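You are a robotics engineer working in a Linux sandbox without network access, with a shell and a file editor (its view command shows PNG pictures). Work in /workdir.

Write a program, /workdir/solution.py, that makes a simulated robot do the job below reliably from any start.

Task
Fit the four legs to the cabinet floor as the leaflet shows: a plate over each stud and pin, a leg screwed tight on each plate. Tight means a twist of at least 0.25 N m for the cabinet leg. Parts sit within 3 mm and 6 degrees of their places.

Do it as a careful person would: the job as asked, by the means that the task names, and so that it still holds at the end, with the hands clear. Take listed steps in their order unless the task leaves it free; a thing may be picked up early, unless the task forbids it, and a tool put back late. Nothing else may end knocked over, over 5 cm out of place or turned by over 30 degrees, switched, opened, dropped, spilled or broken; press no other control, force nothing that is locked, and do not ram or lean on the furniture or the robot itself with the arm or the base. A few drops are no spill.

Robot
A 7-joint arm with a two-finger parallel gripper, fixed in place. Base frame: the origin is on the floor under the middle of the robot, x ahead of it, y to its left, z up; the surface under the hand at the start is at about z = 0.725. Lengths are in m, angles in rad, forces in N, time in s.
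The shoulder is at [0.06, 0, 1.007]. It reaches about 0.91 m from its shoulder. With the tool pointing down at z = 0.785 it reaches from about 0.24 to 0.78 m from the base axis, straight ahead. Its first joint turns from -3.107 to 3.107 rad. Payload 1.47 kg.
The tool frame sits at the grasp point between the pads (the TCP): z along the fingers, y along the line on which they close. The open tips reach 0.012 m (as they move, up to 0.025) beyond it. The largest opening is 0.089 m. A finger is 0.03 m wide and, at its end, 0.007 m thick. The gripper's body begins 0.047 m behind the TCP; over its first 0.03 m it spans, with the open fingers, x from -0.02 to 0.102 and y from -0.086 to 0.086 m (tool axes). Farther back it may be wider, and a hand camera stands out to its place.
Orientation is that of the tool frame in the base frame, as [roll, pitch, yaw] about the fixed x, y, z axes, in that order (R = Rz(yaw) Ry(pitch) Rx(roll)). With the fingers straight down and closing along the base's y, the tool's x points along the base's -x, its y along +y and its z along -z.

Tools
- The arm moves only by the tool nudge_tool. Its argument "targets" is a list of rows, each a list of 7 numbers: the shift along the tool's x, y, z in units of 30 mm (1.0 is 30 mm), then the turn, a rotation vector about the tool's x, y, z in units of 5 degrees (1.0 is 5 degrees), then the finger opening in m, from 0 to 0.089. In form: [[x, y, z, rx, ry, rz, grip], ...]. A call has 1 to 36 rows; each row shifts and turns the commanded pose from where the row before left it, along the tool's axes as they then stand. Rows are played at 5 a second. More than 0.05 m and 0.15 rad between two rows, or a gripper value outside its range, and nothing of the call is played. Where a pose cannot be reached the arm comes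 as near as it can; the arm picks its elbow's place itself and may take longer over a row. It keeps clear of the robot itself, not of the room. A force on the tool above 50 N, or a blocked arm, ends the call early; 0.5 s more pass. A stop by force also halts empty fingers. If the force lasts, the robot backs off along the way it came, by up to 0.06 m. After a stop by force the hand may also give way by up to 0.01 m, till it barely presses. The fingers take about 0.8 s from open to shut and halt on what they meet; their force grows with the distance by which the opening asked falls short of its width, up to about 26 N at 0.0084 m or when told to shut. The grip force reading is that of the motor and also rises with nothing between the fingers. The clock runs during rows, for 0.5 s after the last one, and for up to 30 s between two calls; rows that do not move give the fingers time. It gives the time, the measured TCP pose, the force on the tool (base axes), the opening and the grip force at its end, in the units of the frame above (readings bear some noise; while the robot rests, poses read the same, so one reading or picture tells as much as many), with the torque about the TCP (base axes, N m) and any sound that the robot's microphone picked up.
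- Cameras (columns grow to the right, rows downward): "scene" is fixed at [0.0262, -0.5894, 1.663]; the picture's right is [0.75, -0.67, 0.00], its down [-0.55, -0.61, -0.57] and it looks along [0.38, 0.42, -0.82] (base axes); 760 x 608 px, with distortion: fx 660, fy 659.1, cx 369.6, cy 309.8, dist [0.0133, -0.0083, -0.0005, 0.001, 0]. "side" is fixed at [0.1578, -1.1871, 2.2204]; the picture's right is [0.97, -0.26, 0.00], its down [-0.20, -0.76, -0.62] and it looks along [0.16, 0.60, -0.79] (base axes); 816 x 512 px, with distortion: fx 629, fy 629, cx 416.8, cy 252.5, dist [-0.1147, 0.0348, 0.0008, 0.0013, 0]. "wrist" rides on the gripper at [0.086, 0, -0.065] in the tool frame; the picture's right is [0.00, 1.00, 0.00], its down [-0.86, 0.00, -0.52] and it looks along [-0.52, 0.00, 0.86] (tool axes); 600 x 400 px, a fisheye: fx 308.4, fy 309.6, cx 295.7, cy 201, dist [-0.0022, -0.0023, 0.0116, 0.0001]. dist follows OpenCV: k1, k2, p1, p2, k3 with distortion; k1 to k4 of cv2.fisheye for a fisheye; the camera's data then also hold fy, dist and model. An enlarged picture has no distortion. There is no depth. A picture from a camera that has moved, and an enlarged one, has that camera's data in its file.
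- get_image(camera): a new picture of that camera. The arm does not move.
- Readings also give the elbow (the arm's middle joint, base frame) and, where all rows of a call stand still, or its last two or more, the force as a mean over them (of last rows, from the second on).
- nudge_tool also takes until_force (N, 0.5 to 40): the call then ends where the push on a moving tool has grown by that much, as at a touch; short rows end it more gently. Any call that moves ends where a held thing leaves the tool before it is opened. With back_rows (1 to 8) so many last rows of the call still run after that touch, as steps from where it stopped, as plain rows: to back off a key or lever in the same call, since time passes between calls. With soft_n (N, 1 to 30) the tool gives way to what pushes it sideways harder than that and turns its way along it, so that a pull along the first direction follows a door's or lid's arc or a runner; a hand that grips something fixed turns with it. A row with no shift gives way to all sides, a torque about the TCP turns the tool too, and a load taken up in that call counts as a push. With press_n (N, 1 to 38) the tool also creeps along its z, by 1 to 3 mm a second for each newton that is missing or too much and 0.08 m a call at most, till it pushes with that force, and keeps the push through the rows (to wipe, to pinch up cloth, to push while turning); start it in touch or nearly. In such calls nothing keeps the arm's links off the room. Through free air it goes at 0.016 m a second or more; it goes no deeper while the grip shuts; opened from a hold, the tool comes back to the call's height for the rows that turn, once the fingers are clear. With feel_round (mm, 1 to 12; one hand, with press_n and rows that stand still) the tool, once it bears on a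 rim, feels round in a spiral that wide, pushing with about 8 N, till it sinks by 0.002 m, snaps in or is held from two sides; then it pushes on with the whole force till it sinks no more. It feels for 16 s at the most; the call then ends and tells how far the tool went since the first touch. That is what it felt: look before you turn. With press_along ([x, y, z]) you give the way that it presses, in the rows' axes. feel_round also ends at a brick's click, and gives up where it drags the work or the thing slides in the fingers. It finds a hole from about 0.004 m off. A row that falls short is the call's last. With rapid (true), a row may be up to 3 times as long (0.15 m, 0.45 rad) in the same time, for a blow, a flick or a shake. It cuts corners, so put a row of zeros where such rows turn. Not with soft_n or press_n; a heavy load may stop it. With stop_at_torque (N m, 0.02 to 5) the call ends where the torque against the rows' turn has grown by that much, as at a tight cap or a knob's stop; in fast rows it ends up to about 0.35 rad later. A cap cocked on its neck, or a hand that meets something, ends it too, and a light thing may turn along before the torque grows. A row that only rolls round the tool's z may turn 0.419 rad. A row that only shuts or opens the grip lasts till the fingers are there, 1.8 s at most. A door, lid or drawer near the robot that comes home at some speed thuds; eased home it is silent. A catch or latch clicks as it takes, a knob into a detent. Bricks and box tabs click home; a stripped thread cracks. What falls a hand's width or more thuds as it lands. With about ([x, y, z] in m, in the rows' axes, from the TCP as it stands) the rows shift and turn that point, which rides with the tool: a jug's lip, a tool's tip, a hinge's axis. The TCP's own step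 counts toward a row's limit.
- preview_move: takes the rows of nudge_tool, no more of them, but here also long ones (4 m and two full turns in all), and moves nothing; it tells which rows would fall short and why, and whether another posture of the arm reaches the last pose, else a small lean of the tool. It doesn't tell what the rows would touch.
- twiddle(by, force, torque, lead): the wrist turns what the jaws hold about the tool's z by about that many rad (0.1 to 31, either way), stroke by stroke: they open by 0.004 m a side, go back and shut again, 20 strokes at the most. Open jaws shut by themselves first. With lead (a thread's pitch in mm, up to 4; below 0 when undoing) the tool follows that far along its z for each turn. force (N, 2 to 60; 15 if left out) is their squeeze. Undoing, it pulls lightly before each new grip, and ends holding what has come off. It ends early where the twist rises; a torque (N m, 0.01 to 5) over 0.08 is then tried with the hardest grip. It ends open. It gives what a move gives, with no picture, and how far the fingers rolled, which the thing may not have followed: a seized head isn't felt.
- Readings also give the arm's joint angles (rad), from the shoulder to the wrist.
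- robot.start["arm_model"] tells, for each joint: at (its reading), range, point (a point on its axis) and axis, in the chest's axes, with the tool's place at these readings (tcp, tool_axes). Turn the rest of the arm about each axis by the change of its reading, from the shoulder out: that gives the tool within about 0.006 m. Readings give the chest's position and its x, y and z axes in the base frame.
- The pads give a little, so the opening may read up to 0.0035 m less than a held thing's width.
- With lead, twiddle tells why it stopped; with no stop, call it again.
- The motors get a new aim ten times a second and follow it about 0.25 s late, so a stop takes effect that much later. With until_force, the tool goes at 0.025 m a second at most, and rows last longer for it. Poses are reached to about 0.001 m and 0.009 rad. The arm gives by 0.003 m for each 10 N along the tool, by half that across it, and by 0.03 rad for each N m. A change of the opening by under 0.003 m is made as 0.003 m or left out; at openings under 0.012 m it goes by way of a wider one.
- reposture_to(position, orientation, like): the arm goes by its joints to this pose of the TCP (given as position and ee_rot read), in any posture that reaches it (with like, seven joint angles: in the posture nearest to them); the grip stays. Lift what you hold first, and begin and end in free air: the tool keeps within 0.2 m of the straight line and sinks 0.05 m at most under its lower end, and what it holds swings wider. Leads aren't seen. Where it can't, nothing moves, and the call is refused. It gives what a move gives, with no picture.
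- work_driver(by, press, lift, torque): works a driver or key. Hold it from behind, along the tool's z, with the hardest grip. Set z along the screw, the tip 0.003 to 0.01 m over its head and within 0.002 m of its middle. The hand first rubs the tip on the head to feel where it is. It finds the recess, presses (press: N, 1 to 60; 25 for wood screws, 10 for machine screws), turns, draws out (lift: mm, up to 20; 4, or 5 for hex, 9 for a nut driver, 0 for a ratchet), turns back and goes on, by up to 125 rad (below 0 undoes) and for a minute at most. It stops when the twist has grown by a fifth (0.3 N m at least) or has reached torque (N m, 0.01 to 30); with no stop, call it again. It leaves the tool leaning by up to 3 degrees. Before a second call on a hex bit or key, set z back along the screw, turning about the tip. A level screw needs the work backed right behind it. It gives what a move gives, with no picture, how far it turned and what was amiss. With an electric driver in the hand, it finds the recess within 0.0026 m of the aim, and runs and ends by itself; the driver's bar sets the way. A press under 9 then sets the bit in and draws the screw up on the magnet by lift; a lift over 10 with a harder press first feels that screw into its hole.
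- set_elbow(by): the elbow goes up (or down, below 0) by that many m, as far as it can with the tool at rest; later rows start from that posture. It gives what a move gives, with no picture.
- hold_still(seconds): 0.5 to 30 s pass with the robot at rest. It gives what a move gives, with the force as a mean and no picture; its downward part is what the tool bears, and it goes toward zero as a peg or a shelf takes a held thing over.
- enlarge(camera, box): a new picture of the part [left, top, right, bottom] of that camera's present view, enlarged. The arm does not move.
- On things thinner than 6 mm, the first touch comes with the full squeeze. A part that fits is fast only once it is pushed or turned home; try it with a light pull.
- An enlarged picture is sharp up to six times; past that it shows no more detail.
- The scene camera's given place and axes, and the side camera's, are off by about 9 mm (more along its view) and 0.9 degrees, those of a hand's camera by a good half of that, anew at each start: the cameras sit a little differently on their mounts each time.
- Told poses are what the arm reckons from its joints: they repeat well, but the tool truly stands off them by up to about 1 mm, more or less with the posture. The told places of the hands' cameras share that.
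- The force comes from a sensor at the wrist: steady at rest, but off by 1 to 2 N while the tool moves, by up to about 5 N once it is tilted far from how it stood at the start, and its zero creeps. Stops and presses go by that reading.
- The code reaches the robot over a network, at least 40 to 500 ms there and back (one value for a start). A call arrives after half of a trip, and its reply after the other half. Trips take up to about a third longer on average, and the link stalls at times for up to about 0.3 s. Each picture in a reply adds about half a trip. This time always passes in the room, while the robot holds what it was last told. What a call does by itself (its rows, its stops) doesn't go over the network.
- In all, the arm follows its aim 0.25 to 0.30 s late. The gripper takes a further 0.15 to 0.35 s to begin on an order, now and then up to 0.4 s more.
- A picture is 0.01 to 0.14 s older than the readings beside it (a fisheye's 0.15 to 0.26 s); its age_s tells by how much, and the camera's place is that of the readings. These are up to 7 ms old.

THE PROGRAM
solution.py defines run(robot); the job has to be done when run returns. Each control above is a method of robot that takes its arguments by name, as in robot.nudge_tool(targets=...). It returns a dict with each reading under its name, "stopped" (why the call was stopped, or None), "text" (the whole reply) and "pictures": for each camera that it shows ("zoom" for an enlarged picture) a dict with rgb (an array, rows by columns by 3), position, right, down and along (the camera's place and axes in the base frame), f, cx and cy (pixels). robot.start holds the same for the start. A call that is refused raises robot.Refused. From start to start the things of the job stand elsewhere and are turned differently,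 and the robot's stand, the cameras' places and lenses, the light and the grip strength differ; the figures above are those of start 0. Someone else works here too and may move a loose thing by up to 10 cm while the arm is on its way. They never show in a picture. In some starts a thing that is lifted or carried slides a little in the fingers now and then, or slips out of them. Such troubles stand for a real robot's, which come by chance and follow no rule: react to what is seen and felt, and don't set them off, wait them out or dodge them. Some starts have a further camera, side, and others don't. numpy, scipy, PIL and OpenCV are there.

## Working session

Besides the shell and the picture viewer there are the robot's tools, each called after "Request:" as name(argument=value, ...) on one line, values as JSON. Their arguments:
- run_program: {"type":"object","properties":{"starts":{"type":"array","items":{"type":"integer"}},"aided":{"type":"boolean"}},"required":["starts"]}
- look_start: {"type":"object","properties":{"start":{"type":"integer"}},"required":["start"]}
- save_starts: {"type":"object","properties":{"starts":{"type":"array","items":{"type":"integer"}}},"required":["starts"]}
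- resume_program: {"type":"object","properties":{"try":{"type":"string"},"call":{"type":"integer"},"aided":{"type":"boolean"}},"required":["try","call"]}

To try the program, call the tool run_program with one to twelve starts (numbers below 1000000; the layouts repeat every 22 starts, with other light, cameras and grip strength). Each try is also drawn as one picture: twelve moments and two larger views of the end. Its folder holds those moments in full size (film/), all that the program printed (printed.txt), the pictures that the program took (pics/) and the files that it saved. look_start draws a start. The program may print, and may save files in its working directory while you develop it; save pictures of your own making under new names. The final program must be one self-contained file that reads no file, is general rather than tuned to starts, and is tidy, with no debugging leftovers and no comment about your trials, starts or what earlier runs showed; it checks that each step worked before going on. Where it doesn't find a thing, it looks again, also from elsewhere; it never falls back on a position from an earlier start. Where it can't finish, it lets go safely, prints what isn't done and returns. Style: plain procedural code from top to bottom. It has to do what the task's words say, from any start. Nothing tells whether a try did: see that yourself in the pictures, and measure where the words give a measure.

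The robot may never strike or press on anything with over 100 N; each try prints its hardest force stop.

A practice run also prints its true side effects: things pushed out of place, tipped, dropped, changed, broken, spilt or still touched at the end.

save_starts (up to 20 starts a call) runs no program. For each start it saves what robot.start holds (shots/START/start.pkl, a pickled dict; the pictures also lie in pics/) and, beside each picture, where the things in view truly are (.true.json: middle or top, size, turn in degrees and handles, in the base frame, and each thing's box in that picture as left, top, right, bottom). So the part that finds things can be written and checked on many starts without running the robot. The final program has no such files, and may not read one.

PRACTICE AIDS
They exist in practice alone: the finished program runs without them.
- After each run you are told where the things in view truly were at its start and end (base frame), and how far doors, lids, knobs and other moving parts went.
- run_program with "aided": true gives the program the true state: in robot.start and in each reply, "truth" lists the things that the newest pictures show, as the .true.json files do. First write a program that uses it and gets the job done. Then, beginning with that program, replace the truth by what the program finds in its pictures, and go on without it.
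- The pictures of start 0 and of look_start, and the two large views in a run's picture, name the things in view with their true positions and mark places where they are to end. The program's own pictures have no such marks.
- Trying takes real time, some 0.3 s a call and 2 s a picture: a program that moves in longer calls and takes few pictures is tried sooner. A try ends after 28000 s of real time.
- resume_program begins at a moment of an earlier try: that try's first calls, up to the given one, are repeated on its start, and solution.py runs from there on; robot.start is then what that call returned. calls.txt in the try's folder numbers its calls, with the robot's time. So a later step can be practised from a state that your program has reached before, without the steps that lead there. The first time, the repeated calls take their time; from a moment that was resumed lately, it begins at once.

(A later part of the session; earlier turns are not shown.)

```bash
cd /workdir && cat dev/p6_*.py
```

```text
# ---------------------------------------------------------------- keeping clear

def outside(*excesses):
    """Distance from a solid, given how far the points lie beyond each of its bounds."""
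    excesses = np.array(excesses)
    return np.sqrt(np.sum(np.maximum(excesses, 0) ** 2, 0)) + np.minimum(excesses.max(0), 0)


def distance_to(kind, pose, points):
    x, y, z = to_local(pose, points).T

    def rod(radius, low, high, place=0.0):
        return outside(np.hypot(x - place, y) - radius, low - z, z - high)

    if kind == "plate":
        along = np.clip(x / 0.042 - 0.15, 0, 1)
        return rod(0.027 - 0.011 * along, 0, PLATE_THICKNESS, 0.042 * along)
    if kind == "leg":
        return np.min([rod(0.0225, 0, 0.01), rod(0.0175, 0, 0.08), rod(0.025, 0.08, LEG_LENGTH)], 0)
    if kind == "station":
        return np.minimum(rod(0.006, 0, STUD_HEIGHT), rod(0.005, 0, 0.011, PIN_OFFSET))
    if kind == "panel":
        return outside(np.abs(x) - PANEL[0] / 2, np.abs(y) - PANEL[1] / 2, z)
    before = z * np.sin(LEAFLET_LEAN) - x * np.cos(LEAFLET_LEAN)
    return outside(before, np.abs(y) - LEAFLET[0] / 2, z - LEAFLET[1] * np.cos(LEAFLET_LEAN)) - 0.008


def clearance(points, without=None):
    """How far each point is from the table, the wall and the known things but one."""
    flat = points.reshape(-1, 3)
    room = flat[:, 2] - TABLE_HEIGHT
    if "leaflet" in S:
        room = np.min([room, S["leaflet"][0][0] + WALL_BEHIND_LEAFLET - flat[:, 0],
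                       distance_to("leaflet", S["leaflet"], flat), distance_to("panel", S["panel"], flat)], 0)
        things = [("station", station(index)) for index in range(4)]
        things += [(kind, seat(kind, index)) for kind, index in S["fitted"]]
        things += [(part["kind"], part["pose"]) for part in S["loose"] if part is not without]
        for kind, pose in things:
            near = np.abs(flat - middle(kind, pose)).max(1) < 0.14
            room[near] = np.minimum(room[near], distance_to(kind, pose, flat[near]))
    return room.reshape(points.shape[:-1])


def hand_balls(opening):
    """The hand as rows of x, y, z and the room needed round that point, in the tool frame."""
    balls = [(x, side * (opening / 2 + out), fingertip(opening) - back, 0.0015 + 0.08 * back)
             for back in (0, 0.008, 0.016, 0.026, 0.04, 0.055, 0.07) for side in (-1, 1)
             for x in np.linspace(-0.015, 0.015, 5)
             for out in (0, np.interp(back, *FINGER_THICKNESS))]
    balls += [(0, y, -0.068, 0.028) for y in (-0.045, -0.02, 0.02, 0.045)]
    balls += [(0, y, -0.105, 0.045) for y in (-0.02, 0.02)] + [(0, 0, z, 0.055) for z in (-0.15, -0.2, -0.25)]
    balls += [(0.086, 0, -0.068, 0.031), (0.055, 0, -0.09, 0.02), (-0.05, 0, -0.115, 0.037)]
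    return np.array(balls)


def part_points(kind):
    if kind == "plate":
        return PLATE_SOLID[::2]
    return np.vstack([ring(radius, z, 12) for z, radius in
                      ((0, 0.0225), (0, 0.01), (0.02, 0.018), (0.04, 0.018), (0.06, 0.018), (0.08, 0.025), (0.1, 0.025))])


def spare_room(poses, balls, without=None):
    """For each pose the least room left round the balls that ride on it."""
    points = np.array([to_world(pose, balls[:, :3]) for pose in poses])
    return (clearance(points, without) - balls[:, 3]).min(1)


def arm_room(joints):
    """For each posture the least room left round the forearm and the wrist."""
    places = forward(joints)[2]
    elbow, wrist, flange = places[:, 3:4], places[:, 5:6], places[:, 6:7]
    share = np.linspace(0, 1, 6)[:, None]
    points = np.concatenate([elbow + (wrist - elbow) * share, wrist + (flange - wrist) * share[1:3]], 1)
    return clearance(points).min(1) - 0.07


def route(goal, goal_joints):
    """The lowest clear way to the goal: up, across and down.  None if there is none.

    To get round the leaflet the way may be drawn inward, spread wider or bent as the joints swing.
    """
    start, joints = S["aim"], np.array(S["reply"]["joint angles"])
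    balls = hand_balls(max(S["reply"]["opening"], S["grip"]))
    if S["held"]:
        points = to_world(S["held"]["pose"], part_points(S["held"]["kind"]))
        balls = np.vstack([balls, np.c_[points, np.full(len(points), 0.002)]])
    at_start, wanted = np.minimum(0.012, spare_room([start, goal], balls) - 0.002)
    count = int(max(np.linalg.norm(goal[0] - start[0]) / 0.03, np.abs(goal_joints - joints).sum() / 0.25)) + 2
    shares = np.linspace(0, 1, count)[:, None]
    guesses = joints + (goal_joints - joints) * shares
    swung, turns = forward(guesses)[:2]
    turns[0], turns[-1] = start[1], goal[1]
    bulge = swung - swung[0] - (swung[-1] - swung[0]) * shares
    ends = np.array([start[0], goal[0]])
    heights = np.arange(ends[:, 2].min(), TABLE_HEIGHT + 0.45, 0.02)
    for height, inward, wider, bend in sorted(grid(heights, (0, 0.25, 0.35, 0.43), (0, 0.07), (0, 1)),
                                              key=lambda way: way @ (1, 0.25, 1, 0.1)):
        first, last = np.maximum(ends, (-np.inf, -np.inf, height)) + wider * np.sign(ends) * Y
        across = first + (last - first) * shares + bend * bulge
        outward = (across - S["shoulder"]) * (1, 1, 0)
        across -= unit_rows(outward) * np.maximum(0, np.linalg.norm(outward, axis=1) + inward - 0.85)[:, None]
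        corners = [start, *zip(across, turns), goal]
        away, *way = [line(before, after, 0.015) for before, after in zip(corners, corners[1:])]
        if spare_room(sum(way, []), balls).min() < wanted or spare_room(away, balls).min() < at_start - 0.004:
            continue
        found, reached = solve_joints(across, turns, guesses)
        reached[0] |= np.allclose(across[0], start[0])
        if reached.all() and np.abs(np.diff(found, axis=0)).max() < 0.6 and arm_room(found[1:]).min() > 0:
            return smoothed(corners, 0.03 if S["held"] else 0.045)
    return None


def smoothed(corners, step):
    """Rows through the corners, leaving out those that add nothing."""
    poses = [corners[0]]
    for corner in corners[1:]:
        if np.linalg.norm(corner[0] - poses[-1][0]) > 1e-5 or angle_between(corner[1], poses[-1][1]) > 1e-4:
            poses += line(poses[-1], corner, step)
    return poses[1:]


def travel(goal, joints=None):
    """Move through free air to the goal, arriving in a posture like the given one."""
    if joints is None:
        joints = postures([goal])[0][0]
    joints, reached = solve_joints(goal[0][None], goal[1][None], joints[None])
    way = route(goal, joints[0]) if reached[0] else None
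    if way is None:
        raise Mishap("there is no clear way")
    if way and not play(way):
        raise Mishap("the arm didn't get there")
    if abs(S["reply"]["joint angles"][2] - joints[0, 2]) > 0.4:
        call("set_elbow", by=0.2)


# ---------------------------------------------------------------- choosing grasps and places

PAD_DEPTH = 0.011
FOOT_GRIP = 0.0945
HOVER = 0.09


def plate_grasps(pose):
    """Ways to take a plate, as (its pose, the tool's pose on it, width, cost, fit to mount with)."""
    swivels = [base + off for base in (0, 180) for off in (0, -10, 10, -20, 20, -30, 30)] + [90, 270]
    for swivel, tilt, flip, shallow in itertools.product(swivels, (0, 20, 32, 42, 52), (0, 180), (0, 0.004)):
        lengthwise = swivel in (90, 270)
        width, centre = (0.085, 0.0155) if lengthwise else (0.054, 0.0)
        if (flip if tilt == 0 else shallow):
            continue
        lean = np.radians(tilt)
        axes = turn(UP * np.radians(swivel + 180)) @ turn(-Y * lean) @ DOWN @ turn(UP * np.radians(flip))
        side = -np.sign(axes[2, 0]) if tilt else 0.0
        place = centre * X - axes @ (side * 0.015 * min(1, tilt / 45), 0, fingertip(width))
        place[2] = 0.0025 + shallow + fingertip(width) * np.cos(lean) + 0.015 * np.sin(lean)
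        cost = 0.02 * abs((swivel + 45) % 90 - 45) + 0.015 * tilt + 0.3 * bool(flip) + 1.5 * lengthwise + 400 * shallow
        yield pose, (place, axes), width, cost, tilt == 0 and abs(swivel) <= 10


def leg_grasps(pose):
    """Ways to take a leg: by its foot, from above or aslant, and by its body."""
    axis = pose[1][:, 2]
    upright = with_x_toward(axis, -UP) if abs(axis[2]) < 0.95 else pose[1]
    holds = [(FOOT_GRIP - PAD_DEPTH, 90, 0.05, 0)] + [(0.089, slant, 0.05, abs(slant - 45) / 30) for slant in (30, 37, 45, 55)]
    holds += [(0.04, slant, 0.035, 0.8 + abs(slant) / 60) for slant in (-45, -25, 0, 25, 45)]
    for (along, slant, width, cost), roll, flip, shallow in itertools.product(
            holds, np.arange(0, 360, 7.5), (0, 180), (0, 0.009)):
        if slant == 90 and (flip or shallow) or roll % 15 and (slant or abs(axis[2]) > 0.5):
            continue
        rolled = pose[0], upright @ turn(UP * np.radians(roll))
        axes = turn(Y * np.radians(slant + 90)) @ turn(UP * np.radians(flip))
        world = rolled[1] @ axes
        if world[2, 2] < -0.45 and abs(world[2, 1]) < 0.68:
            place = along * UP - (PAD_DEPTH + shallow) * axes[:, 2]
            yield (rolled, (place, axes), width,
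                   cost + 2 * abs(world[2, 1]) + 0.6 * bool(flip) + 100 * shallow, slant == 90)


def usable_grasps(part, without):
    """The grasps of a part that are clear and within reach, best first."""
    options = list((plate_grasps if part["kind"] == "plate" else leg_grasps)(part["pose"]))
    grasps = []
    for width in {option[2] for option in options}:
        left = [option for option in options if option[2] == width]
        room = spare_room([compose(*option[:2]) for option in left], hand_balls(width), without)
        left = [option for option, spare in zip(left, room) if spare > 0]
        for play_room, extra in (0.024, 0.0), (0.014, 0.3), (0.008, 0.8):
            opening = min(width + play_room, WIDE_OPEN)
            if not left:
                break
            tools = [compose(*option[:2]) for option in left]
            rooms = [spare_room([shifted(tool, UP * up) for tool in tools], hand_balls(opening), without)
                     for up in (0, 0.02, 0.05, HOVER)]
            room = np.min(rooms, 0)
            cramp = 30 * np.maximum(0, 0.03 - rooms[-1]) + 100 * np.maximum(0, 0.005 - room) * (part["kind"] == "leg")
            grasps += [dict(pose=pose, hold=hold, tool=tools[i], width=width, opening=opening, mounts=mounts,
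                            cost=cost + extra + cramp[i])
                       for i, (pose, hold, _, cost, mounts) in enumerate(left) if room[i] > 0]
            left = [option for option, spare in zip(left, room) if spare <= 0]
    return within_reach(grasps, HOVER)


def within_reach(options, rise):
    """The options whose tool pose the arm can take and rise from, with their postures, best first."""
    if not options:
        return []
    joints, strain = postures([option["tool"] for option in options])
    positions, axes = (np.array(column) for column in zip(*(option["tool"] for option in options)))
    good = np.isfinite(strain) & solve_joints(positions + UP * rise, axes, joints)[1] & (arm_room(joints) > 0)
    effort = 0.06 * np.abs(joints - S["reply"]["joint angles"]).sum(1)
    effort += 0.5 * min(4, max(0, S["failures"] - 1)) * np.random.default_rng(S["failures"]).random(len(options))
    options = [dict(option, joints=joints[i], cost=option["cost"] + strain[i] + effort[i])
               for i, option in enumerate(options) if good[i]]
    return sorted(options, key=lambda option: option["cost"])


def free_spots(part, without):
    """Places on the table or the panel with room for the part, the nearest first."""
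    here = centre(part)
    spots = np.vstack([here, here + grid(*[np.arange(-0.45, 0.46, 0.03)] * 2, [0])])
    reach = np.linalg.norm(spots[:, :2] - S["shoulder"][:2], axis=1)
    on_table = np.array([cv2.pointPolygonTest(S["table top"], spot[:2].tolist(), True) > -0.005 for spot in spots])
    edge = (np.abs(to_local(S["panel"], spots)[:, :2]) - PANEL[:2] / 2).max(1)
    off_studs = np.min([np.hypot(*(spots - station(index)[0]).T[:2]) for index in range(4)], 0) > 0.1
    spots = spots[on_table & off_studs & (reach > 0.3) & (reach < 0.66) & (np.abs(edge) > 0.05)]
    spots[:, 2] = [floor_at(spot) + 0.045 for spot in spots]
    spots = spots[clearance(spots, without) > 0.0445]
    return spots[np.argsort([gap(spot, here) for spot in spots])]


def places_for(part, grasp, attitude, without):
    """Ways to set the part down out of this grasp, best first."""
    kind, here = part["kind"], centre(part)
    spots = free_spots(part, without)
    spots = np.vstack([spots[:6], spots[6:66:4], spots[66::12]])
    options = [dict(pose=pose, tool=compose(pose, grasp["hold"]), cost=5 * gap(spot, here))
               for spot in spots for yaw in np.arange(0, 2 * np.pi, np.pi / 6)
               for pose in [resting(kind, spot, yaw, attitude)]]
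    options = [option for option in options if option["tool"][1][2, 2] < -0.45]
    if not options:
        return []
    body = np.c_[part_points(kind), np.full(len(part_points(kind)), 0.012)]
    tools = [option["tool"] for option in options]
    room = np.min([spare_room([shifted(option["pose"], UP * 0.014) for option in options], body, without),
                   spare_room([shifted(tool, UP * 0.003) for tool in tools], hand_balls(grasp["width"] + 0.02), without)
                   - 0.003], 0)
    return within_reach([option for option, spare in zip(options, room) if spare > 0], 0.06)


def stations_for(part, grasp):
    """The open stations at which this grasp can mount the part, best first."""
    kind = part["kind"]
    spins = [0.0] if kind == "plate" else np.arange(0, 2 * np.pi, np.pi / 4)
    options = [dict(kind=kind, station=index, pose=pose, tool=compose(pose, grasp["hold"]),
                    cost=5 * gap(pose[0], part["pose"][0]))
               for index in open_stations(kind) for spin in spins
               for pose in [compose(seat(kind, index), (np.zeros(3), turn(UP * spin)))]]
    balls = hand_balls(grasp["width"] + 0.02)
    options = [option for option in options if spare_room([option["tool"]], balls, part)[0] > -0.001]
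    return [option for option in within_reach(options, 0.035)[:6] if side_view(option, part)]


def side_view(place, without=None):
    """A tool pose beside a station from which the camera sees the stud past the held part."""
    position, axes = place["tool"]
    for offset in (0.058, 0, 0), (0.04, 0.055, 0), (0.04, -0.055, 0), (0.01, 0.07, 0), (0.01, -0.07, 0):
        tool = position + UP * (0.045 if place["kind"] == "plate" else 0.035) - axes @ offset, axes
        if (solve_joints(tool[0][None], axes[None], place["joints"][None])[1][0]
                and spare_room([tool], hand_balls(0.06), without)[0] > 0.005):
            return tool
    return None


def open_stations(kind):
    return [index for index in range(4) if (kind, index) not in S["fitted"]]


def plan_for(part, aims, without):
    """A grasp of the part and where to take it: to a station, or else where it can be got there from."""
    grasps = usable_grasps(part, without)
    for rank, aim in enumerate(aims):
        if aim == "station":
            suited = [grasp for grasp in grasps if grasp["mounts"]]
        else:
            suited = [grasp for grasp in grasps if (resting(part["kind"], X, 0, aim)[1] @ grasp["hold"][1])[2, 2] < -0.45]
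        for grasp in suited[:3]:
            places = stations_for(part, grasp) if aim == "station" else places_for(part, grasp, aim, without)
            for place in places[:3] + places[3:40:6]:
                if aim == "station" or plan_for(dict(part, pose=place["pose"]), aims[:rank], without):
                    return grasp, dict(place, aim=aim)
    return None


def plan_to_make_room(stuck):
    """A neighbour of a part that can't be taken, a grasp of it and a place farther off."""
    def distance(part):
        return gap(centre(part), centre(stuck))

    for part in sorted(S["loose"], key=distance)[1:3]:
        for grasp in usable_grasps(part, part)[:3] if distance(part) < 0.22 else []:
            for place in places_for(part, grasp, "lying", part):
                if distance(dict(part, pose=place["pose"])) > 0.25:
                    return part, grasp, dict(place, aim="lying")
    return None
```

```bash
cd /workdir && cat dev/p7_*.py
```

```text
# ---------------------------------------------------------------- looking round

SURVEYS = [[(0.52, 0.47, swing) for swing in (0.8, 0.27, -0.27, -0.8)],
           [(0.38, 0.4, swing) for swing in (-0.9, -0.3, 0.3, 0.9)],
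           [(0.68, 0.42, swing) for swing in (0.75, 0.45, -0.45, -0.75)]]


def try_travel(goal):
    try:
        travel(goal)
    except Mishap:
        return False
    return True


def survey_views(stops):
    views = []
    for reach, distance, swing in stops:
        spot = np.r_[S["shoulder"][:2], TABLE_HEIGHT] + reach * heading(swing)
        if try_travel(looking_at(spot, distance, swing, 0.545)):
            views.append(snapshot())
    return views


def missing(kind):
    return len(open_stations(kind)) - sum(part["kind"] == kind for part in S["loose"])


def survey(views=None):
    """Find the panel, the leaflet and the loose parts, looking from more places till all are seen."""
    seen = []
    for stops in SURVEYS:
        seen += views or survey_views(stops)
        views = None
        if seen and find_fixtures(seen):
            note_parts(find_parts(seen))
            note_table_top()
            if not any(map(missing, KINDS)) and all(part["score"] > 0.45 for part in S["loose"]):
                break
    for part in S["loose"]:
        if may_lean(part) or part["score"] < 0.45 or S["failures"] > 3:
            look_closer(part)


def may_lean(part):
    """Whether the part is so near to something else that it may be propped up on it."""
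    return clearance(to_world(part["pose"], part_points(part["kind"])) + 0.008 * UP, part).min() < 0.005


def look_closer(part):
    """Take two close-ups of a part and find how it lies, level or not."""
    kind, spot, views = part["kind"], centre(part), []
    for distance, yaw, lean in ((0.24, 0, 0.3), (0.24, 0, 0.85), (0.3, 0.8, 0.9), (0.3, -0.8, 0.9), (0.3, 0, 0.545)):
        if len(views) < 2 and try_travel(looking_at(spot, distance, bearing(spot - S["shoulder"]) + yaw, lean)):
            views.append(clear_of_fixtures(close_up(spot, 0.2)))
    seen = fit_any_way(views, part)
    if len(views) == 2 and seen["score"] > 0.4:
        part.update(seen)


def find_fixtures(views):
    if "wood" not in S:
        learn_wood(views)
    panel, leaflet = find_panel(views), find_leaflet(views)
    if panel is None or leaflet is None:
        return False
    S.update(panel=panel, leaflet=leaflet)
    return True


def note_parts(parts):
    """Keep the best seen parts, as many as are left to fit.  A leg on a stud only needs tightening."""
    S["loose"] = []
    for part in parts:
        kind = part["kind"]
        studs = [index for index in open_stations("leg") if gap(station(index)[0], centre(part)) < 0.015]
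        if studs and is_upright(part) and ("plate", studs[0]) in S["fitted"] and part["score"] > 0.45:
            note_started(studs[0])
        elif missing(kind) > 0:
            S["loose"].append(part)


def note_started(index):
    S["fitted"].append(("leg", index))
    S["slack"].append(index)


def note_table_top():
    """Keep the stretch between the things as they were first found: it is surely table."""
    if "table top" not in S:
        points = [centre(part) for part in S["loose"] if part["score"] > 0.45]
        points += list(to_world(S["panel"], SHAPES["panel"][1][0]))
        S["table top"] = cv2.convexHull(np.float32(points)[:, :2].copy())


def see_station(view, guess, reach):
    """The bare stud and pin near the guess; None if they aren't there."""
    pose, found = fit([view], "station", slide_to_edges(view, "station", guess, reach),
                      LEVEL * (1, 1, 1, 1, 1, 0.25) + 0.5 * reach * np.r_[UP, 0, 0, 0] * (not S["mount"].any()), 0.001)
    return pose if found > 0.45 else None


def calibrate(index):
    """Look at one stud and pin from several sides to learn how the camera sits on the hand."""
    guess = station(index)
    outward = bearing(guess[0] - S["shoulder"])
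    views, poses = [], []
    for distance, yaw, lean, aside in ((0.25, 0, 0.4, 0), (0.19, 0, 0, 0.07), (0.19, 0, 0, -0.07),
                                       (0.19, -1.9, 0, 0), (0.19, -0.6, 0.35, 0), (0.19, 1.9, 0, 0)):
        spot = middle("station", guess)
        tool = looking_at(spot, distance, outward + yaw, lean)
        travel(shifted(tool, aside * tool[1][:, 1]))
        view = close_up(spot, 0.11)
        pose = see_station(view, guess, 0.025)
        if pose is not None:
            views.append(view)
            poses.append(pose)
    if len(views) < 5:
        return False
    for _ in range(2):
        pose, misfit = solve_mount(views, poses)
        views = [mounted(view) for view in views]
        poses = [fit([view], "station", pose, LEVEL + 0.005 * np.r_[UP, 0, 0, 0], 0.001)[0] for view in views]
    if misfit > 0.0016:
        S["mount"] = np.zeros(6)
    return S["mount"].any()


def get_to_know_the_table():
    """Find everything and calibrate the camera.  False if that fails."""
    for stops in SURVEYS + SURVEYS:
        views = survey_views(stops)
        if not views or not find_fixtures(views):
            continue
        S["loose"] = find_parts(views)
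        for index in sorted(range(4), key=lambda index: abs(gap(station(index)[0], S["shoulder"]) - 0.45))[:2]:
            try:
                if calibrate(index):
                    survey([mounted(view) for view in views])
                    return True
            except Mishap:
                get_clear()
    return False


# ---------------------------------------------------------------- taking and setting down

def let_go(opening):
    S["held"] = None
    set_grip(opening)


def look_at_part(part):
    """The part as it lies now, seen from where the hand hovers; None if it has been moved."""
    view = clear_of_fixtures(snapshot())
    seen = judged([view], part["kind"], part["pose"], doubt=0.006)
    return seen if gap(centre(seen), centre(part)) < 0.012 and seen["score"] > 0.45 else None


def reach_round(tool):
    """Lower the open fingers to the pose."""
    move(shifted(tool, UP * 0.06))
    if feel_to(shifted(tool, UP * 0.012), 7, 0.005) > 0.006 or abs(feel_to(tool, 7, 0.003)) > 0.0035:
        raise Mishap("the fingers met something")


def take(part, grasp):
    """Hover over the part, look once more, grip it and lift it."""
    S["grip"] = grasp["opening"]
    travel(shifted(grasp["tool"], UP * HOVER), grasp["joints"])
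    seen = look_at_part(part)
    if seen is None:
        raise Mishap(f"a {part['kind']} isn't where it was")
    pose = compose(compose(seen["pose"], inverse(part["pose"])), grasp["pose"])
    if is_upright(part):
        pose = seen["pose"][0], grasp["pose"][1]
    reach_round(compose(pose, grasp["hold"]))
    if not -0.004 < set_grip(0) - grasp["width"] < 0.007:
        let_go(grasp["opening"])
        raise Mishap(f"the fingers missed the {part['kind']}")
    S["loose"] = [other for other in S["loose"] if other is not part]
    S["held"] = dict(kind=part["kind"], pose=compose(inverse(measured()), pose), width=grasp["width"])
    rise(0.06)


def look_in_hand():
    """Measure how the held part sits between the fingers.  False if it can't be made out."""
    kind, last = S["held"]["kind"], S["held"]["pose"]
    view = close_up(to_world(measured(), middle(kind, last)), 0.13)
    local = dict(view, eye=compose(inverse(view["tool"]), view["eye"]))
    leeway = np.array([0.01, 0.001, 0.01, 0.05, 0.3, 0.1])
    last = shifted(last, -HELD_SIGHT_OFFSET)
    pose, found = fit([local], kind, last, leeway, 0.002)
    if found < 0.6:
        slides = grid((-0.008, 0, 0.008), [0], (-0.006, 0, 0.006), [0], (-0.3, -0.15, 0, 0.15, 0.3), [0])
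        fits = [fit([local], kind, nudged(last, PAD_DEPTH * UP, slide), leeway, 0.004) for slide in slides]
        pose, found = max(fits, key=lambda result: result[1])
    if found > 0.45:
        S["held"]["pose"] = shifted(pose, HELD_SIGHT_OFFSET)
    return found > 0.45


def tool_for(pose):
    """The tool pose that brings the held part to this pose; a leg may be rolled as it comes."""
    held = S["held"]["pose"]
    if S["held"]["kind"] == "leg":
        pose = pose[0], aligned(S["aim"][1] @ held[1], pose[1][:, 2])
    return compose(pose, inverse(held))


def set_down(place):
    """Carry the held part to a free place and leave it there."""
    kind, width = S["held"]["kind"], S["held"]["width"]
    travel(shifted(place["tool"], UP * 0.06), place["joints"])
    look_in_hand()
    tool = tool_for(place["pose"])
    move(shifted(tool, UP * 0.06))
    if (feel_to(shifted(tool, UP * 0.008), 6, 0.005) > 0.006
            or feel_to(shifted(tool, -UP * 0.008), 3, 0.001) > 0.016):
        raise Mishap(f"the {kind} met something above the table")
    let_go(width + 0.02)
    S["loose"].append(dict(kind=kind, pose=place["pose"], score=1.0))
    rise(HOVER)


# ---------------------------------------------------------------- mounting

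def see_seat(kind, index):
    """Where exactly the held part belongs at this station."""
    guess = station(index)
    view = close_up(middle("station", guess), 0.12)
    view = behind(view, kind, compose(view["tool"], S["held"]["pose"]))
    if kind == "plate":
        pose = see_station(view, guess, 0.014)
    else:
        plate = judged([view], "plate", slide_to_edges(view, "plate", guess, 0.014), doubt=0.002)
        pose, found = fit([view], "stud", plate["pose"], LEVEL * (0.1, 0.1, 0, 0, 0, 0), 0.0008)
        pose = pose if plate["score"] > 0.4 and found > 0.4 else None
    if pose is None:
        if kind == "leg" and S["failures"] > 1:
            S["fitted"].remove(("plate", index))
        raise Mishap(f"the place for the {kind} doesn't look as it should")
    S["panel"] = shifted(S["panel"], pose[0] - guess[0])
    return shifted(pose, UP * PLATE_THICKNESS * (kind == "leg"))


def sits_well():
    """Whether the held part can be mounted as it sits between the fingers."""
    place, axes = S["held"]["pose"]
    if S["held"]["kind"] == "plate":
        return axes[2, 2] < -0.95 and 0.016 < place[2] < 0.038
    foot = place + LEG_LENGTH * axes[:, 2]
    return axes[2, 2] < -0.97 and abs(foot[0]) < 0.015 and foot[2] < 0.015


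def centre_over(pose, height):
    """Bring the held part to this height over the pose, till the readings show it centred."""
    tool = tool_for(pose)
    for drop in np.linspace(0.003, 0, 7):
        move(shifted(tool, UP * (height + drop)), 0.01)
        if gap(compose(measured(), S["held"]["pose"])[0], pose[0]) < 0.0005:
            return


def is_caught():
    """Pull lightly at the held leg: its thread holds it once it has caught."""
    return feel_to(shifted(S["aim"], UP * 0.008), 3, 0.0007) < -0.004


def slip_on(place):
    """Put the held part over the stud and lower it as far as it goes."""
    kind, index = S["held"]["kind"], place["station"]
    stud = STUD_HEIGHT - PLATE_THICKNESS * (kind == "leg")
    beside = side_view(place)
    if beside is None:
        raise Mishap("there is no room to look at the stud")
    travel(beside, place["joints"])
    for aside in [0 * X] + [0.0014 * heading(np.radians(angle)) for angle in (180, 0, 120, 300, 240, 60)]:
        pose = shifted(see_seat(kind, index), beside[1] @ aside * (1, 1, 0))
        move(shifted(tool_for(pose), UP * (stud + 0.018)))
        if not (look_in_hand() and sits_well()):
            raise Mishap(f"the {kind} sits badly in the fingers")
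        move(shifted(tool_for(pose), UP * (stud + 0.012)))
        centre_over(pose, stud + 0.003)
        tool = tool_for(pose)
        left = feel_to(shifted(tool, -UP * 0.004), 7, 0.001) - 0.004
        if is_caught() if kind == "leg" else left < 0.0045:
            return
        move(shifted(tool, UP * (stud + 0.018)), 0.005)
        look_in_hand()
        move(beside)
    raise Mishap(f"the {kind} didn't go over the stud")


def see_fitted(kind, index):
    """The pose of the part on this station's stud; None if none is seen there."""
    guess = seat(kind, index)
    view = close_up(middle(kind, guess), 0.16)
    if kind == "leg":
        seen = judged([view], kind, shifted(guess, UP * 0.002), ANY_WAY * (1, 1, 1, 0, 0, 0), 0.004)
        return seen["pose"] if seen["score"] > 0.35 and gap(seen["pose"][0], guess[0]) < 0.012 else None
    seen = judged([view], kind, guess, ANY_WAY, 0.002)
    stud, found = fit([view], "stud", seen["pose"], LEVEL * (0.1, 0.1, 0, 0, 0, 0), 0.001)
    return seen["pose"] if seen["score"] > 0.4 and found > 0.4 and gap(stud[0], seen["pose"][0]) < 0.0015 else None


def check_seated(kind, index):
    """Lift the hand off the part and look whether it sits right down in its place."""
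    rise(0.05)
    move(shifted(S["aim"], -0.035 * S["aim"][1][:, 0] * (kind == "leg")))
    pose, wanted = see_fitted(kind, index), seat(kind, index)
    if pose is None or pose[0][2] > wanted[0][2] + 0.0025 or angle_between(pose[1], wanted[1]) > 0.07:
        raise Mishap(f"the {kind} doesn't sit right")
    S["failures"] = 0
    print(f"A {kind} is fitted at corner {index + 1}.")


def screw_tight(index):
    """Turn the leg between the open fingers down its thread till it turns no more at the torque."""
    for _ in range(6):
        reply = call("twiddle", by=31, force=25, torque=TORQUE, lead=THREAD_PITCH_MM)
        S["grip"] = min(reply["opening"], WIDE_OPEN)
        if "rose to the torque" in (reply["stopped"] or "") and reply["fingers rolled"] < 0.5:
            check_seated("leg", index)
            S["slack"].remove(index)
            return
    raise Mishap("the leg doesn't get tight")


def mount(place):
    """Fit the held part to its station and check that it sits."""
    held, index = S["held"], place["station"]
    slip_on(place)
    let_go(held["width"] + 0.02)
    if held["kind"] == "plate":
        check_seated("plate", index)
        S["fitted"].append(("plate", index))
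        return
    note_started(index)
    bore = compose(measured(), held["pose"])[0]
    for _ in range(2):
        move((bore + UP * FOOT_GRIP, aligned(S["aim"][1], -UP)), 0.005)
    screw_tight(index)


def return_to_leg(index):
    """Bring the open fingers back round a leg that stands on its stud, and tighten it."""
    foot = seat("leg", index)[0] + UP * FOOT_GRIP
    options = within_reach([dict(tool=(foot, turn(UP * spin) @ DOWN), cost=0) for spin in np.arange(8) * np.pi / 4], HOVER)
    if not options:
        raise Mishap("the leg is out of reach")
    S["grip"], (foot, axes) = 0.074, options[0]["tool"]
    travel((foot + UP * 0.055 - 0.035 * axes[:, 0], axes), options[0]["joints"])
    pose = see_fitted("leg", index)
    if pose is None:
        S["slack"].remove(index)
        S["fitted"].remove(("leg", index))
        raise Mishap("the leg isn't on its stud")
    reach_round((pose[0] + UP * FOOT_GRIP, axes))
    screw_tight(index)


# ---------------------------------------------------------------- the job

def next_move(kind):
    """The part to handle now, with its grasp and its destination."""
    def urgency(part):
        return not is_upright(part), min(gap(centre(part), station(index)[0]) for index in range(4))

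    aims = ("station", "lying") if kind == "plate" else ("station", "upright", "lying")
    parts = sorted((part for part in S["loose"] if part["kind"] == kind), key=urgency)
    first = S["failures"] // 3 % max(1, len(parts))
    for part in parts[first:] + parts[:first]:
        plan = plan_for(part, aims, part)
        if plan:
            return part, *plan
    for plan in filter(None, map(plan_to_make_room, parts)):
        return plan
    raise Mishap(f"no {kind} can be seen and taken")


def put_back():
    """Leave the held part on a free place."""
    kind, pose, width = (S["held"][key] for key in ("kind", "pose", "width"))
    part = dict(kind=kind, pose=compose(measured(), pose))
    if kind == "leg" and not is_upright(part):
        pose = pose[0], with_x_toward(pose[1][:, 2], UP)
    grasp = dict(hold=inverse(pose), width=width)
    for place in places_for(part, grasp, "upright" if is_upright(part) else "lying", None)[:60:15]:
        try:
            return set_down(place)
        except Mishap:
            if not S["held"]:
                return
            rise(0.06)
    feel_to(shifted(S["aim"], -UP * 0.2), 4, 0.003)
    let_go(width + 0.02)


def get_clear():
    """Free the hand and lift it off the work."""
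    for _ in range(3):
        try:
            if S["held"]:
                rise(0.03)
                put_back()
            if S["grip"] == 0:
                set_grip(S["reply"]["opening"] + 0.016)
            rise(np.clip(TABLE_HEIGHT + 0.22 - S["aim"][0][2], 0.0, 0.15))
            set_grip(WIDE_OPEN)
            return
        except Mishap:
            continue


def next_step():
    """Move or fit one part: plates before legs, and legs that were left slack last."""
    kind = next((kind for kind in KINDS if open_stations(kind)), None)
    if kind is None:
        return return_to_leg(S["slack"][S["failures"] % len(S["slack"])])
    part, grasp, place = next_move(kind)
    take(part, grasp)
    return mount(place) if place["aim"] == "station" else set_down(place)


def left_to_do():
    return ([f"corner {index + 1} has no {kind}" for kind in KINDS for index in open_stations(kind)]
            + [f"the leg at corner {index + 1} isn't known to be tight" for index in S["slack"]])


def work():
    """Go on till all is fitted; after a mishap get clear and look round first."""
    upset = False
    for _ in range(80):
        if not left_to_do() or S["failures"] > 12:
            return
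        try:
            if upset:
                get_clear()
                survey()
            next_step()
            upset = False
        except Mishap as mishap:
            print(f"Trouble: {mishap}.")
            S["failures"] += 1
            upset = True


def run(robot):
    S.clear()
    S.update(robot=robot, reply=robot.start, grip=WIDE_OPEN, mount=np.zeros(6), held=None,
             loose=[], fitted=[], slack=[], failures=0)
    S["aim"] = measured()
    read_arm(robot.start)
    try:
        if get_to_know_the_table():
            work()
    finally:
        get_clear()
        print("Not done: " + "; ".join(left_to_do()) + "." if left_to_do() else "All four legs are fitted and tight.")
```

```bash
cd /workdir && cat dev/harness.py dev/ds.py dev/pick.py dev/ed.py dev/t_plan.py dev/stats.py; ls runs
```

```text
"""Development harness: runs the parts with logging to notes.txt."""
import sys,glob,time,pickle,traceback,os
os.environ['OMP_NUM_THREADS']='1'; os.environ['OPENBLAS_NUM_THREADS']='1'
sys.path.insert(0,'/workdir/dev')
import numpy as np, cv2
from rec import Rec
def source(): return ''.join(open(f).read() for f in sorted(glob.glob('/workdir/dev/p[0-9]_*.py')))
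def main(robot,entry=None,src=None):
    cv2.setNumThreads(1)
    src=src or source(); open('program.py','w').write(src); g={}; exec(compile(src,'program.py','exec'),g)
    log=open('notes.txt','w',buffering=1); S=g['S']; t0=time.time()
    robot=Rec(robot,log); np.set_printoptions(precision=1,suppress=True,linewidth=200)
    def note(*a): print(f'[{robot.n} {time.time()-t0:.0f}s]',*a,file=log)
    def P(p): return None if p is None else f"{p[0]*1000} rv{g['Rotation'].from_matrix(p[1]).as_rotvec(degrees=True)}"
    def wrap(name,after=None,before=None):
        f=g[name]
        def w(*a,**k):
            if before: before(*a,**k)
            t=time.process_time(); r=f(*a,**k)
            if after: note(name,after(r,*a,**k),f'cpu{time.process_time()-t:.1f}')
            return r
        g[name]=w
    def state():
        pickle.dump((robot.n,{k:v for k,v in S.items() if k not in('robot','reply')}),states); states.flush()
    states=open('states.pkl','wb'); last={}
    f0=g['fit']
    def fit(views,kind,*a,**k):
        r=f0(views,kind,*a,**k); last[kind]=r[1]; return r
    g['fit']=fit
    part=lambda p:p and f"{p['kind']} {g['middle'](p['kind'],p['pose'])*1000} ax{p['pose'][1][:,0 if p['kind']=='plate' else 2]*100} s{p.get('score',0):.2f}"
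    wrap('calibrate',lambda r,i:f"{r} {S['mount']*1000}")
    wrap('solve_mount',lambda r,*a:f"misfit {r[1]*1000:.2f} {P(r[0])}")
    wrap('survey',lambda r,*a:'panel '+str(P(S.get('panel')))+' leaflet '+str(P(S.get('leaflet')))+''.join('\n      '+part(p) for p in S['loose']))
    wrap('next_move',lambda r,k:f"{part(r[0])} -> {r[2]['aim']} {r[2].get('station','')} {r[2]['pose'][0]*1000} costs {r[1]['cost']:.1f} {r[2]['cost']:.1f} w{r[1]['width']} o{r[1]['opening']:.3f} z{r[1]['tool'][1][:,2]*100}",lambda k:state())
    wrap('look_closer',lambda r,p:f"{part(p)} z{p['pose'][1][:,2]*100}")
    wrap('look_at_part',lambda r,p:f"{part(r)} found {last.get(p['kind'],0):.2f}")
    wrap('look_in_hand',lambda r:f"{r} {S['held']['pose'][0]*1000} x{S['held']['pose'][1][:,0]*100} z{S['held']['pose'][1][:,2]*100} found {last[S['held']['kind']]:.2f}")
    wrap('see_seat',lambda r,k,i:f"{P(r)} { {k:round(v,2) for k,v in last.items() if k in('station','stud','plate')} }")
    wrap('centre_over',lambda r,p,h:f"part off {(g['compose'](g['measured'](),S['held']['pose'])[0]-p[0])*1000} lag {(S['aim'][0]-g['measured']()[0])*1000}")
    wrap('feel_to',lambda r,p,*a,**k:f"left {r*1000:.1f} xy {(g['measured']()[0]-p[0])[:2]*1000} F{S['reply']['wrist_force']}")
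    wrap('see_fitted',lambda r,k,i:f"{None if r is None else (r[0]-g['seat'](k,i)[0])*1000} ang {0 if r is None else g['angle_between'](r[1],g['seat'](k,i)[1]):.3f} {last[k]:.2f}")
    for n in g.get('TRACE',['take','set_down','mount','put_back','get_clear','screw_tight','return_to_leg']): wrap(n,None,lambda *a,n=n,**k:(note('>',n),setattr(robot,'tag',n)))
    g['print']=lambda *a:(note('PRINT',*a),'is fitted at' in a[0] or print(f'[{robot.n}]',*a))
    try: entry(g,robot) if entry else g['run'](robot)
    except Exception: note(traceback.format_exc()); print(traceback.format_exc()[-700:])
    note('END')

def restore(g,robot,run,n):
    """Put S as it was at the last decision before call n of an earlier try."""
    states=[]
    with open(f'/workdir/runs/{run}/states.pkl','rb') as f:
        while True:
            try: states.append(pickle.load(f))
            except (EOFError,pickle.UnpicklingError): break
    S=g['S']; S['slack']=[]; S.update([x for x in states if x[0]<=n][-1][1]); S.update(robot=robot,reply=robot.start); S['aim']=g['measured']()
    from rec import load
    first=load(f'/workdir/runs/{run}')[0][2]
    robot.start=dict(robot.start,pictures=first['pictures'],arm_model=first['arm_model']); robot.n=n
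    return S


def drops(chance=0.45,most=5):
    """entry that lets go of the carried part now and then, to practise the recovery"""
    def entry(g,robot):
        S=g['S']; rng=np.random.default_rng(int(abs(robot.start['position'][0]*1e4+robot.start['position'][1]*1e5))+SEED); count={'plate':0,'leg':0}; travel=g['travel']; play=g['play']; inside=[False]
        def travel2(goal,joints=None):
            inside[0]=robot.tag=='mount' and bool(S['held']) and count[S['held']['kind']]<most/2 and rng.random()<chance
            try: travel(goal,joints)
            finally: inside[0]=False
        def play2(poses,**k):
            if not inside[0]: return play(poses,**k)
            inside[0]=False; kind=S['held']['kind']; count[kind]+=1
            near=[i for i,p in enumerate(poses) if (np.abs(g['to_local'](S['panel'],p[0])[:2])<g['PANEL'][:2]/2+0.025).all()] or [len(poses)-1]
            i=near[0] if rng.random()<0.4 else rng.choice(near); play(poses[:i+1])
            if i==len(poses)-1 or rng.random()<0.5: g['move'](g['shifted'](S['aim'],np.r_[rng.uniform(-0.015,0.015,2),0]+(0.05*S['aim'][1][:,0] if i==len(poses)-1 else 0)))
            S['held']=None; g['set_grip'](0.08); S['grip']=0; play([S['aim']]*3)
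            raise g['Mishap'](f'practice drop of a {kind}')
        g['travel']=travel2; g['play']=play2
        g['run'](robot)
    return entry
SEED=0
import sys,os; sys.path.insert(0,'/workdir/dev'); sys.path.insert(0,'/workdir')
from rec import load; from mont import mont
import glob, numpy as np, cv2, time
np.set_printoptions(precision=4,suppress=True,linewidth=200)
for _f in sorted(glob.glob('/workdir/dev/p[0-9]_*.py')): exec(compile(open(_f).read(),_f,'exec'),globals())
STARTS=[0,1,2,3,5,8,11,12,13,15,16,17]
def views(d):
    L=load(d); S.update(reply=L[0][2],mount=np.zeros(6),mount_error=0.005,table=0.725); read_arm(L[0][2]); out=[]
    for i,(n,kw,r,t) in enumerate(L):
        if 'position' in r: S['reply']=r
        if i and r['pictures'] and kw.get('camera')=='wrist':
            v=view_of(list(r['pictures'].values())[0]); v['tag']=t; v['truth']=r.get('truth'); v['n']=i; out.append(v)
    return L,out
def true_pose(t):
    c=np.array(t['centre']); a=np.radians(t['yaw']); R=turn(UP*a)
    if 'plate' in t['name']: return 'plate',(c-R@MIDDLE['plate'],R)
    if 'panel' in t['name']: return 'panel',(np.r_[c[:2],0.743],R)
    if t['name']=='cabinet leg':
        R=R@turn(-Y*np.radians(t['tilt'])); return 'leg',(c-R@MIDDLE['leg'],R)
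    return None,None
def draw(v,items,crop=None,gamma=0.7):
    im=(255*(v['rgb']/255)**gamma).astype(np.uint8)[...,::-1].copy(); k=2 if im.shape[0]<=600 else 1
    im=cv2.resize(im,None,fx=k,fy=k,interpolation=cv2.INTER_CUBIC); allp=[]
    for kind,pose in items:
        P,N,_=outline(v,kind,pose)
        if not len(P): continue
        px=(project(v,P)+0.5)*k-0.5; allp.append(px)
        for p in px: cv2.circle(im,(int(p[0]*16),int(p[1]*16)),20,(0,0,255),-1,cv2.LINE_AA,4)
    if crop and allp:
        px=np.vstack(allp); a=np.maximum(px.min(0)-crop,0).astype(int); b=(px.max(0)+crop).astype(int); im=im[a[1]:b[1],a[0]:b[0]]
    return im
def calib(V):
    W=[v for v in V if v['tag']=='stud']; poses=[]
    for v in W:
        k,P=true_pose([t for t in v['truth'] if 'panel' in t['name']][0])
        u=P[1][:,0]*np.sign(P[1][1,0]); w=np.cross(UP,u); w*=np.sign(w[0])
        st=(P[0]-0.19*u-0.072*w,turn(UP*bearing(-u)))
        poses.append(fit([v],'station',slide_to_edges(v,'station',st,0.02),np.array([.005,.005,.01,0,0,0.05]),0.001)[0])
    p,e=solve_mount(W,poses); W=[mounted(v) for v in W]
    F=[fit([v],'station',p,np.array([.005,.005,.005,0,0,0.05]),0.001) for v in W]
    p,e=solve_mount(W,[f[0] for f in F]); S['mount_error']=0
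    V[:]=[mounted(v) for v in V]
    return p,e,st,F
def report(parts,truth):
    out=[]; T=[true_pose(t) for t in truth]
    for p in parts:
        k,P=min([t for t in T if t[0]==p['kind']],key=lambda t:gap(middle(*t),middle(p['kind'],p['pose'])))
        d=(middle(k,p['pose'])-middle(k,P))*1000; ax=0 if k=='plate' else 2
        a=np.degrees(np.arccos(np.clip(P[1][:,ax]@p['pose'][1][:,ax],-1,1)))
        out.append(f"{k[0]} {p['score']:.2f}/{p.get('m',0):.2f} d{np.hypot(*d[:2]):.0f} a{a:.0f}")
    return ' | '.join(out)

import pickle
class Run:
    """Replay of a harness run: state and views at any call."""
    def __init__(s,d):
        if '/' not in d: d='/workdir/runs/'+d
        s.L=load(d); s.states=[]
        with open(d+'/states.pkl','rb') as f:
            while True:
                try: s.states.append(pickle.load(f))
                except (EOFError,pickle.UnpicklingError): break
        s.notes=open(d+'/notes.txt').read()
    def at(s,n):
        import copy
        st=[x for x in s.states if x[0]<n] or s.states[:1]
        S.clear(); S.update(copy.deepcopy(st[-1][1]))
        S['reply']=[r for _,_,r,_ in s.L[:n+1] if 'position' in r][-1]; S['aim']=measured()
    def view(s,n):
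        S['reply']=[r for _,_,r,_ in s.L[:n+1] if 'position' in r][-1]
        return view_of(list(s.L[n][2]['pictures'].values())[0])
    def pics(s,lo,hi): return [i for i in range(lo,hi+1) if s.L[i][2]['pictures'] and s.L[i][0]=='get_image']
def part_str(p): return p and f"{p['kind']} {np.round(middle(p['kind'],p['pose'])*1000)} ax{np.round(p['pose'][1][:,0 if p['kind']=='plate' else 2]*100)} s{p.get('score',0):.2f}"
import sys; sys.path.insert(0,'/workdir/dev'); sys.path.insert(0,'/workdir')
from rec import load; from mont import mont; import cv2
# usage: pick.py RUN cols w start:n start:n ...
run=sys.argv[1]; cols=int(sys.argv[2]); w=int(sys.argv[3]); ims=[]; cache={}
for a in sys.argv[4:]:
    s,n=a.split(':'); 
    if s not in cache: cache={s:load(f'/workdir/runs/{run}_start{s}')}
    for k in n.split(','):
        r=cache[s][int(k)][2]
        im=list(r['pictures'].values())[0]['rgb'][...,::-1].copy(); cv2.putText(im,f'{s}:{k}',(5,30),0,1.0,(0,255,255),2); ims.append(im)
mont('/workdir/view/a.png',ims,cols,w,int(w*0.75))
def sub(f,a,b):
    f='/workdir/dev/'+[x for x in __import__('os').listdir('/workdir/dev') if x.startswith(f) and x.endswith('.py')][0]
    s=open(f).read(); assert s.count(a)==1,(f,a,s.count(a)); open(f,'w').write(s.replace(a,b))
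from ds import *
import json,pickle
def layout(s):
    T={}
    for f in glob.glob(f'/workdir/shots/{s}/pics/*.true.json'):
        for t in json.load(open(f))['things']: T[(t['name'],tuple(t['centre']))]=t
    return list(T.values())
def setup(s,rng=None):
    st=pickle.load(open(f'/workdir/shots/{s}/start.pkl','rb')); S.clear(); read_arm(st); T=layout(s)
    S.update(reply=dict(st),failures=0,held=None,loose=[],fitted=[],slack=[],grip=0.0); S['aim']=measured()
    for t in T:
        k,p=true_pose(t)
        if k=='panel': S['panel']=p
        elif t['name']=='leaflet':
            R=turn(UP*np.radians((t['yaw']+180)%180-90)); S['leaflet']=(np.r_[t['centre'][:2],0.725]-0.093*R[:,0],R)
    for t in T:
        k,p=true_pose(t)
        if k in KINDS: S['loose'].append(dict(kind=k,pose=resting(k,middle(k,p),bearing(p[1][:,0 if k=='plate' else 2])),score=1))
    LF={2:(.7675,-.0225,-5.2),5:(.76,-.145,5.2),12:(.81,.0075,-1.7),17:(.78,.165,13.8)}
    if s in LF: S['leaflet']=(np.r_[LF[s][:2],0.725],turn(UP*np.radians(LF[s][2])))
    if 'leaflet' not in S: S['leaflet']=(np.r_[S['panel'][0][:2],0.725]+0.3*X,np.eye(3))
    note_table_top()
    if rng is not None:
        for part in S['loose']:
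            for _ in range(30):
                c=middle(part['kind'],part['pose'])+heading(rng.uniform(0,7))*rng.uniform(0,0.1); p=resting(part['kind'],c,rng.uniform(0,7))
                if floor_at(c)<0.73 and clearance(to_world(p,part_points(part['kind']))+0.011*UP,part).min()>0.008 and gap(c,S['shoulder'])<0.85 and c[0]>0.3: part['pose']=p; break
def jump(pose,q=None,check=True):
    if q is None: q=postures([pose])[0][0]
    q,ok=solve_joints(pose[0][None],pose[1][None],q[None]); h=0
    if check:
        w=route(pose,q[0]) if ok[0] else None
        if w is None: raise Mishap(f'no route {ok} from {S["aim"][0]} q {np.round(S["reply"]["joint angles"],2)} to {pose[0]} q {q[0].round(2)}')
        h=max(p[0][2] for p in w)
    S['aim']=pose; S['reply']['joint angles']=q[0]; return h
def dry(s,rng=None):
    setup(s,rng); out=[]; t0=time.time()
    jump(looking_at(np.array([0.06,0,0.725])+0.52*heading(-0.8),0.47,-0.8,0.545),check=False)
    try:
        for _ in range(30):
            kind=next((k for k in KINDS if open_stations(k)),None)
            if not kind: break
            part,g,pl=next_move(kind); kind=part['kind']; S['reply']['opening']=g['opening']
            out.append(f"{kind[0]}>{pl['aim'][0]}({g['cost']:.1f},{pl['cost']:.1f}")
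            jump(shifted(g['tool'],UP*HOVER),g['joints']); jump(shifted(g['tool'],UP*0.06),g['joints'],False)
            S['loose']=[p for p in S['loose'] if p is not part]; S['held']=dict(kind=kind,pose=inverse(g['hold'])); S['reply']['opening']=g['width']
            if pl['aim']=='station':
                h=jump(side_view(pl),pl['joints']); S['fitted'].append((kind,pl['station'])); jump(shifted(pl['tool'],UP*0.035),pl['joints'],False)
            else:
                h=jump(shifted(pl['tool'],UP*0.06),pl['joints']); S['loose'].append(dict(kind=kind,pose=pl['pose'],score=1)); jump(shifted(pl['tool'],UP*HOVER),pl['joints'],False)
            S['held']=None; out[-1]+=f",{h*100:.0f})"
    except Mishap as e: out.append(f'FAIL {e} {[(p["kind"],middle(p["kind"],p["pose"]).round(2).tolist()) for p in S["loose"]]}')
    return out,time.time()-t0
if __name__=='__main__':
    for s in map(int,sys.argv[2:]):
        out,t=dry(s%20,np.random.default_rng(s) if s>=20 else None)
        if sys.argv[1]=='v': print(s,' '.join(out),f'{t:.0f}s',flush=True)
        else: print(s,' '.join(o if 'FAIL' in o else o[:3] for o in out),f'{t:.0f}s',flush=True)
import sys,glob,re,numpy as np
np.set_printoptions(precision=2,suppress=True,linewidth=200)
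def nums(s): return [float(x) for x in re.findall(r'-?\d+\.?\d*(?:e-?\d+)?',s)]
A={k:[] for k in('fit_plate','fit_leg','hand_plate','hand_leg','centre','left_plate','left_leg','pull','look','cal','twF','seatscore')}; tries=0; mounts=0
for pat in sys.argv[1:]:
  for d in sorted(glob.glob(f'/workdir/runs/{pat}*')):
    L=open(d+'/notes.txt').read().split('\n'); kind=None; M=[l for l in L if l.startswith('[') or 'twiddle' in l]
    for i,l in enumerate(M):
        b=l.split('] ',1)[1] if l.startswith('[') else l
        if b.startswith('next_move'): kind=b.split()[1]
        if b.startswith('> mount'): mounts+=1
        if b.startswith('see_fitted'):
            if 'None' in b: print(d[-12:],l)
            else: A['fit_'+kind].append(nums(b)[:5])
        if b.startswith('look_in_hand'):
            if 'False' in b: print(d[-12:],l)
            A['hand_'+kind].append(nums(b)[9:10])
        if b.startswith('centre_over'):
            tries+=1; A['centre'].append(nums(b)[:2])
            if i+2<len(M) and 'feel_to' in M[i+1]:
                A['left_'+kind].append(nums(M[i+1].split('] ',1)[1])[:3])
                if kind=='leg' and 'feel_to' in M[i+2]: A['pull'].append(nums(M[i+2].split('] ',1)[1])[:1])
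        if b.startswith('look_at_part') and 'None' not in b: A['look'].append([float(re.search(r' s(-?[\d.]+)',b).group(1))])
        if b.startswith('solve_mount'): A['cal'].append(nums(b)[:1])
        if b.startswith('see_seat') and 'None' not in b: A['seatscore'].append([min(float(x) for x in re.findall(r'float64\(([\d.]+)',b) or [1])])
print('mounts',mounts,'lowerings',tries)
for k,v in A.items():
    if v: v=np.array(v); print(k,len(v),'min',v.min(0),'mean',v.mean(0),'max',v.max(0))
002_start0
003_start0
004_start0
005_start0
006_start0
006_start1
006_start11
006_start12
006_start13
006_start15
006_start16
006_start17
006_start2
006_start3
006_start5
006_start8
007_start0
007_start12
008_start0
008_start1
008_start10
008_start12
008_start2
008_start3
008_start4
008_start5
008_start6
008_start7
008_start8
008_start9
009_start0
010_start1
010_start11
010_start3
010_start4
010_start7
010_start8
011_start13
011_start14
011_start15
011_start16
011_start17
011_start18
```

```bash
cd /workdir/dev && export OMP_NUM_THREADS=1 OPENBLAS_NUM_THREADS=1 && (timeout 550 python t_plan.py q 0 1 2 3 4 5 6 7 8 9 > /tmp/a.txt 2>&1 & timeout 550 python t_plan.py q 10 11 12 13 14 15 16 17 18 19 > /tmp/b.txt 2>&1; wait); cat /tmp/a.txt /tmp/b.txt
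```

```text
0 p>s p>s p>s p>l p>s l>u l>s l>l l>u l>s l>u l>s l>u l>s 13s
1 p>s p>s p>s p>s l>u l>s l>u l>s l>l l>u l>s l>l l>u l>s 14s
2 p>s p>s p>s p>l p>s l>l l>u l>s l>u l>s l>u l>s l>l l>u l>s 15s
3 p>s p>s p>s p>s l>l l>u l>s l>u l>s l>u l>s l>u l>s 13s
4 p>s p>s p>s p>s l>u l>s l>u l>s l>l l>u l>s l>l l>u l>s 14s
5 p>s p>s p>s p>l p>s l>u l>s l>l l>u l>s l>u l>s l>u l>s 13s
6 p>s p>s p>s p>s l>u l>s l>l l>u l>s l>u l>s l>l l>u l>s 14s
7 p>s p>s p>s p>s l>u l>s l>u l>s l>l l>u l>s l>l l>u l>s 15s
8 p>s p>s p>l p>s p>s l>u l>s l>u l>s l>u l>s l>l l>u l>s 13s
9 p>s p>s p>s p>s l>u l>s l>u l>s l>u l>s l>l l>u l>s 14s
10 p>s p>s p>s p>s l>u l>s l>u l>s l>u l>s l>l l>u l>s 12s
11 p>s p>s p>s p>l p>s l>l l>u l>s l>l l>u l>s l>u l>s l>l l>u l>s 17s
12 p>s p>s p>s p>l p>s l>l l>u l>s l>u l>s l>u l>s l>u l>s 12s
13 p>s p>s p>s p>s l>u l>s l>l l>u l>s l>u l>s l>l l>u l>s 14s
14 p>s p>s p>s p>l p>s l>u l>s l>u l>s l>u l>s l>l l>u l>s 13s
15 p>s p>s p>l p>s p>s l>u l>s l>u l>s l>u l>s l>l l>u l>s 14s
16 p>s p>s p>s p>l p>s l>u l>s l>u l>s l>u l>s l>u l>s 10s
17 p>s p>s p>l p>s p>s l>u l>s l>u l>s l>l l>u l>s l>u l>s 15s
18 p>s p>s p>s p>l p>s l>u l>s l>u l>s l>u l>s l>u l>s 11s
19 p>s p>s p>s p>s l>u l>s l>u l>s l>l l>u l>s l>u l>s 14s
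```

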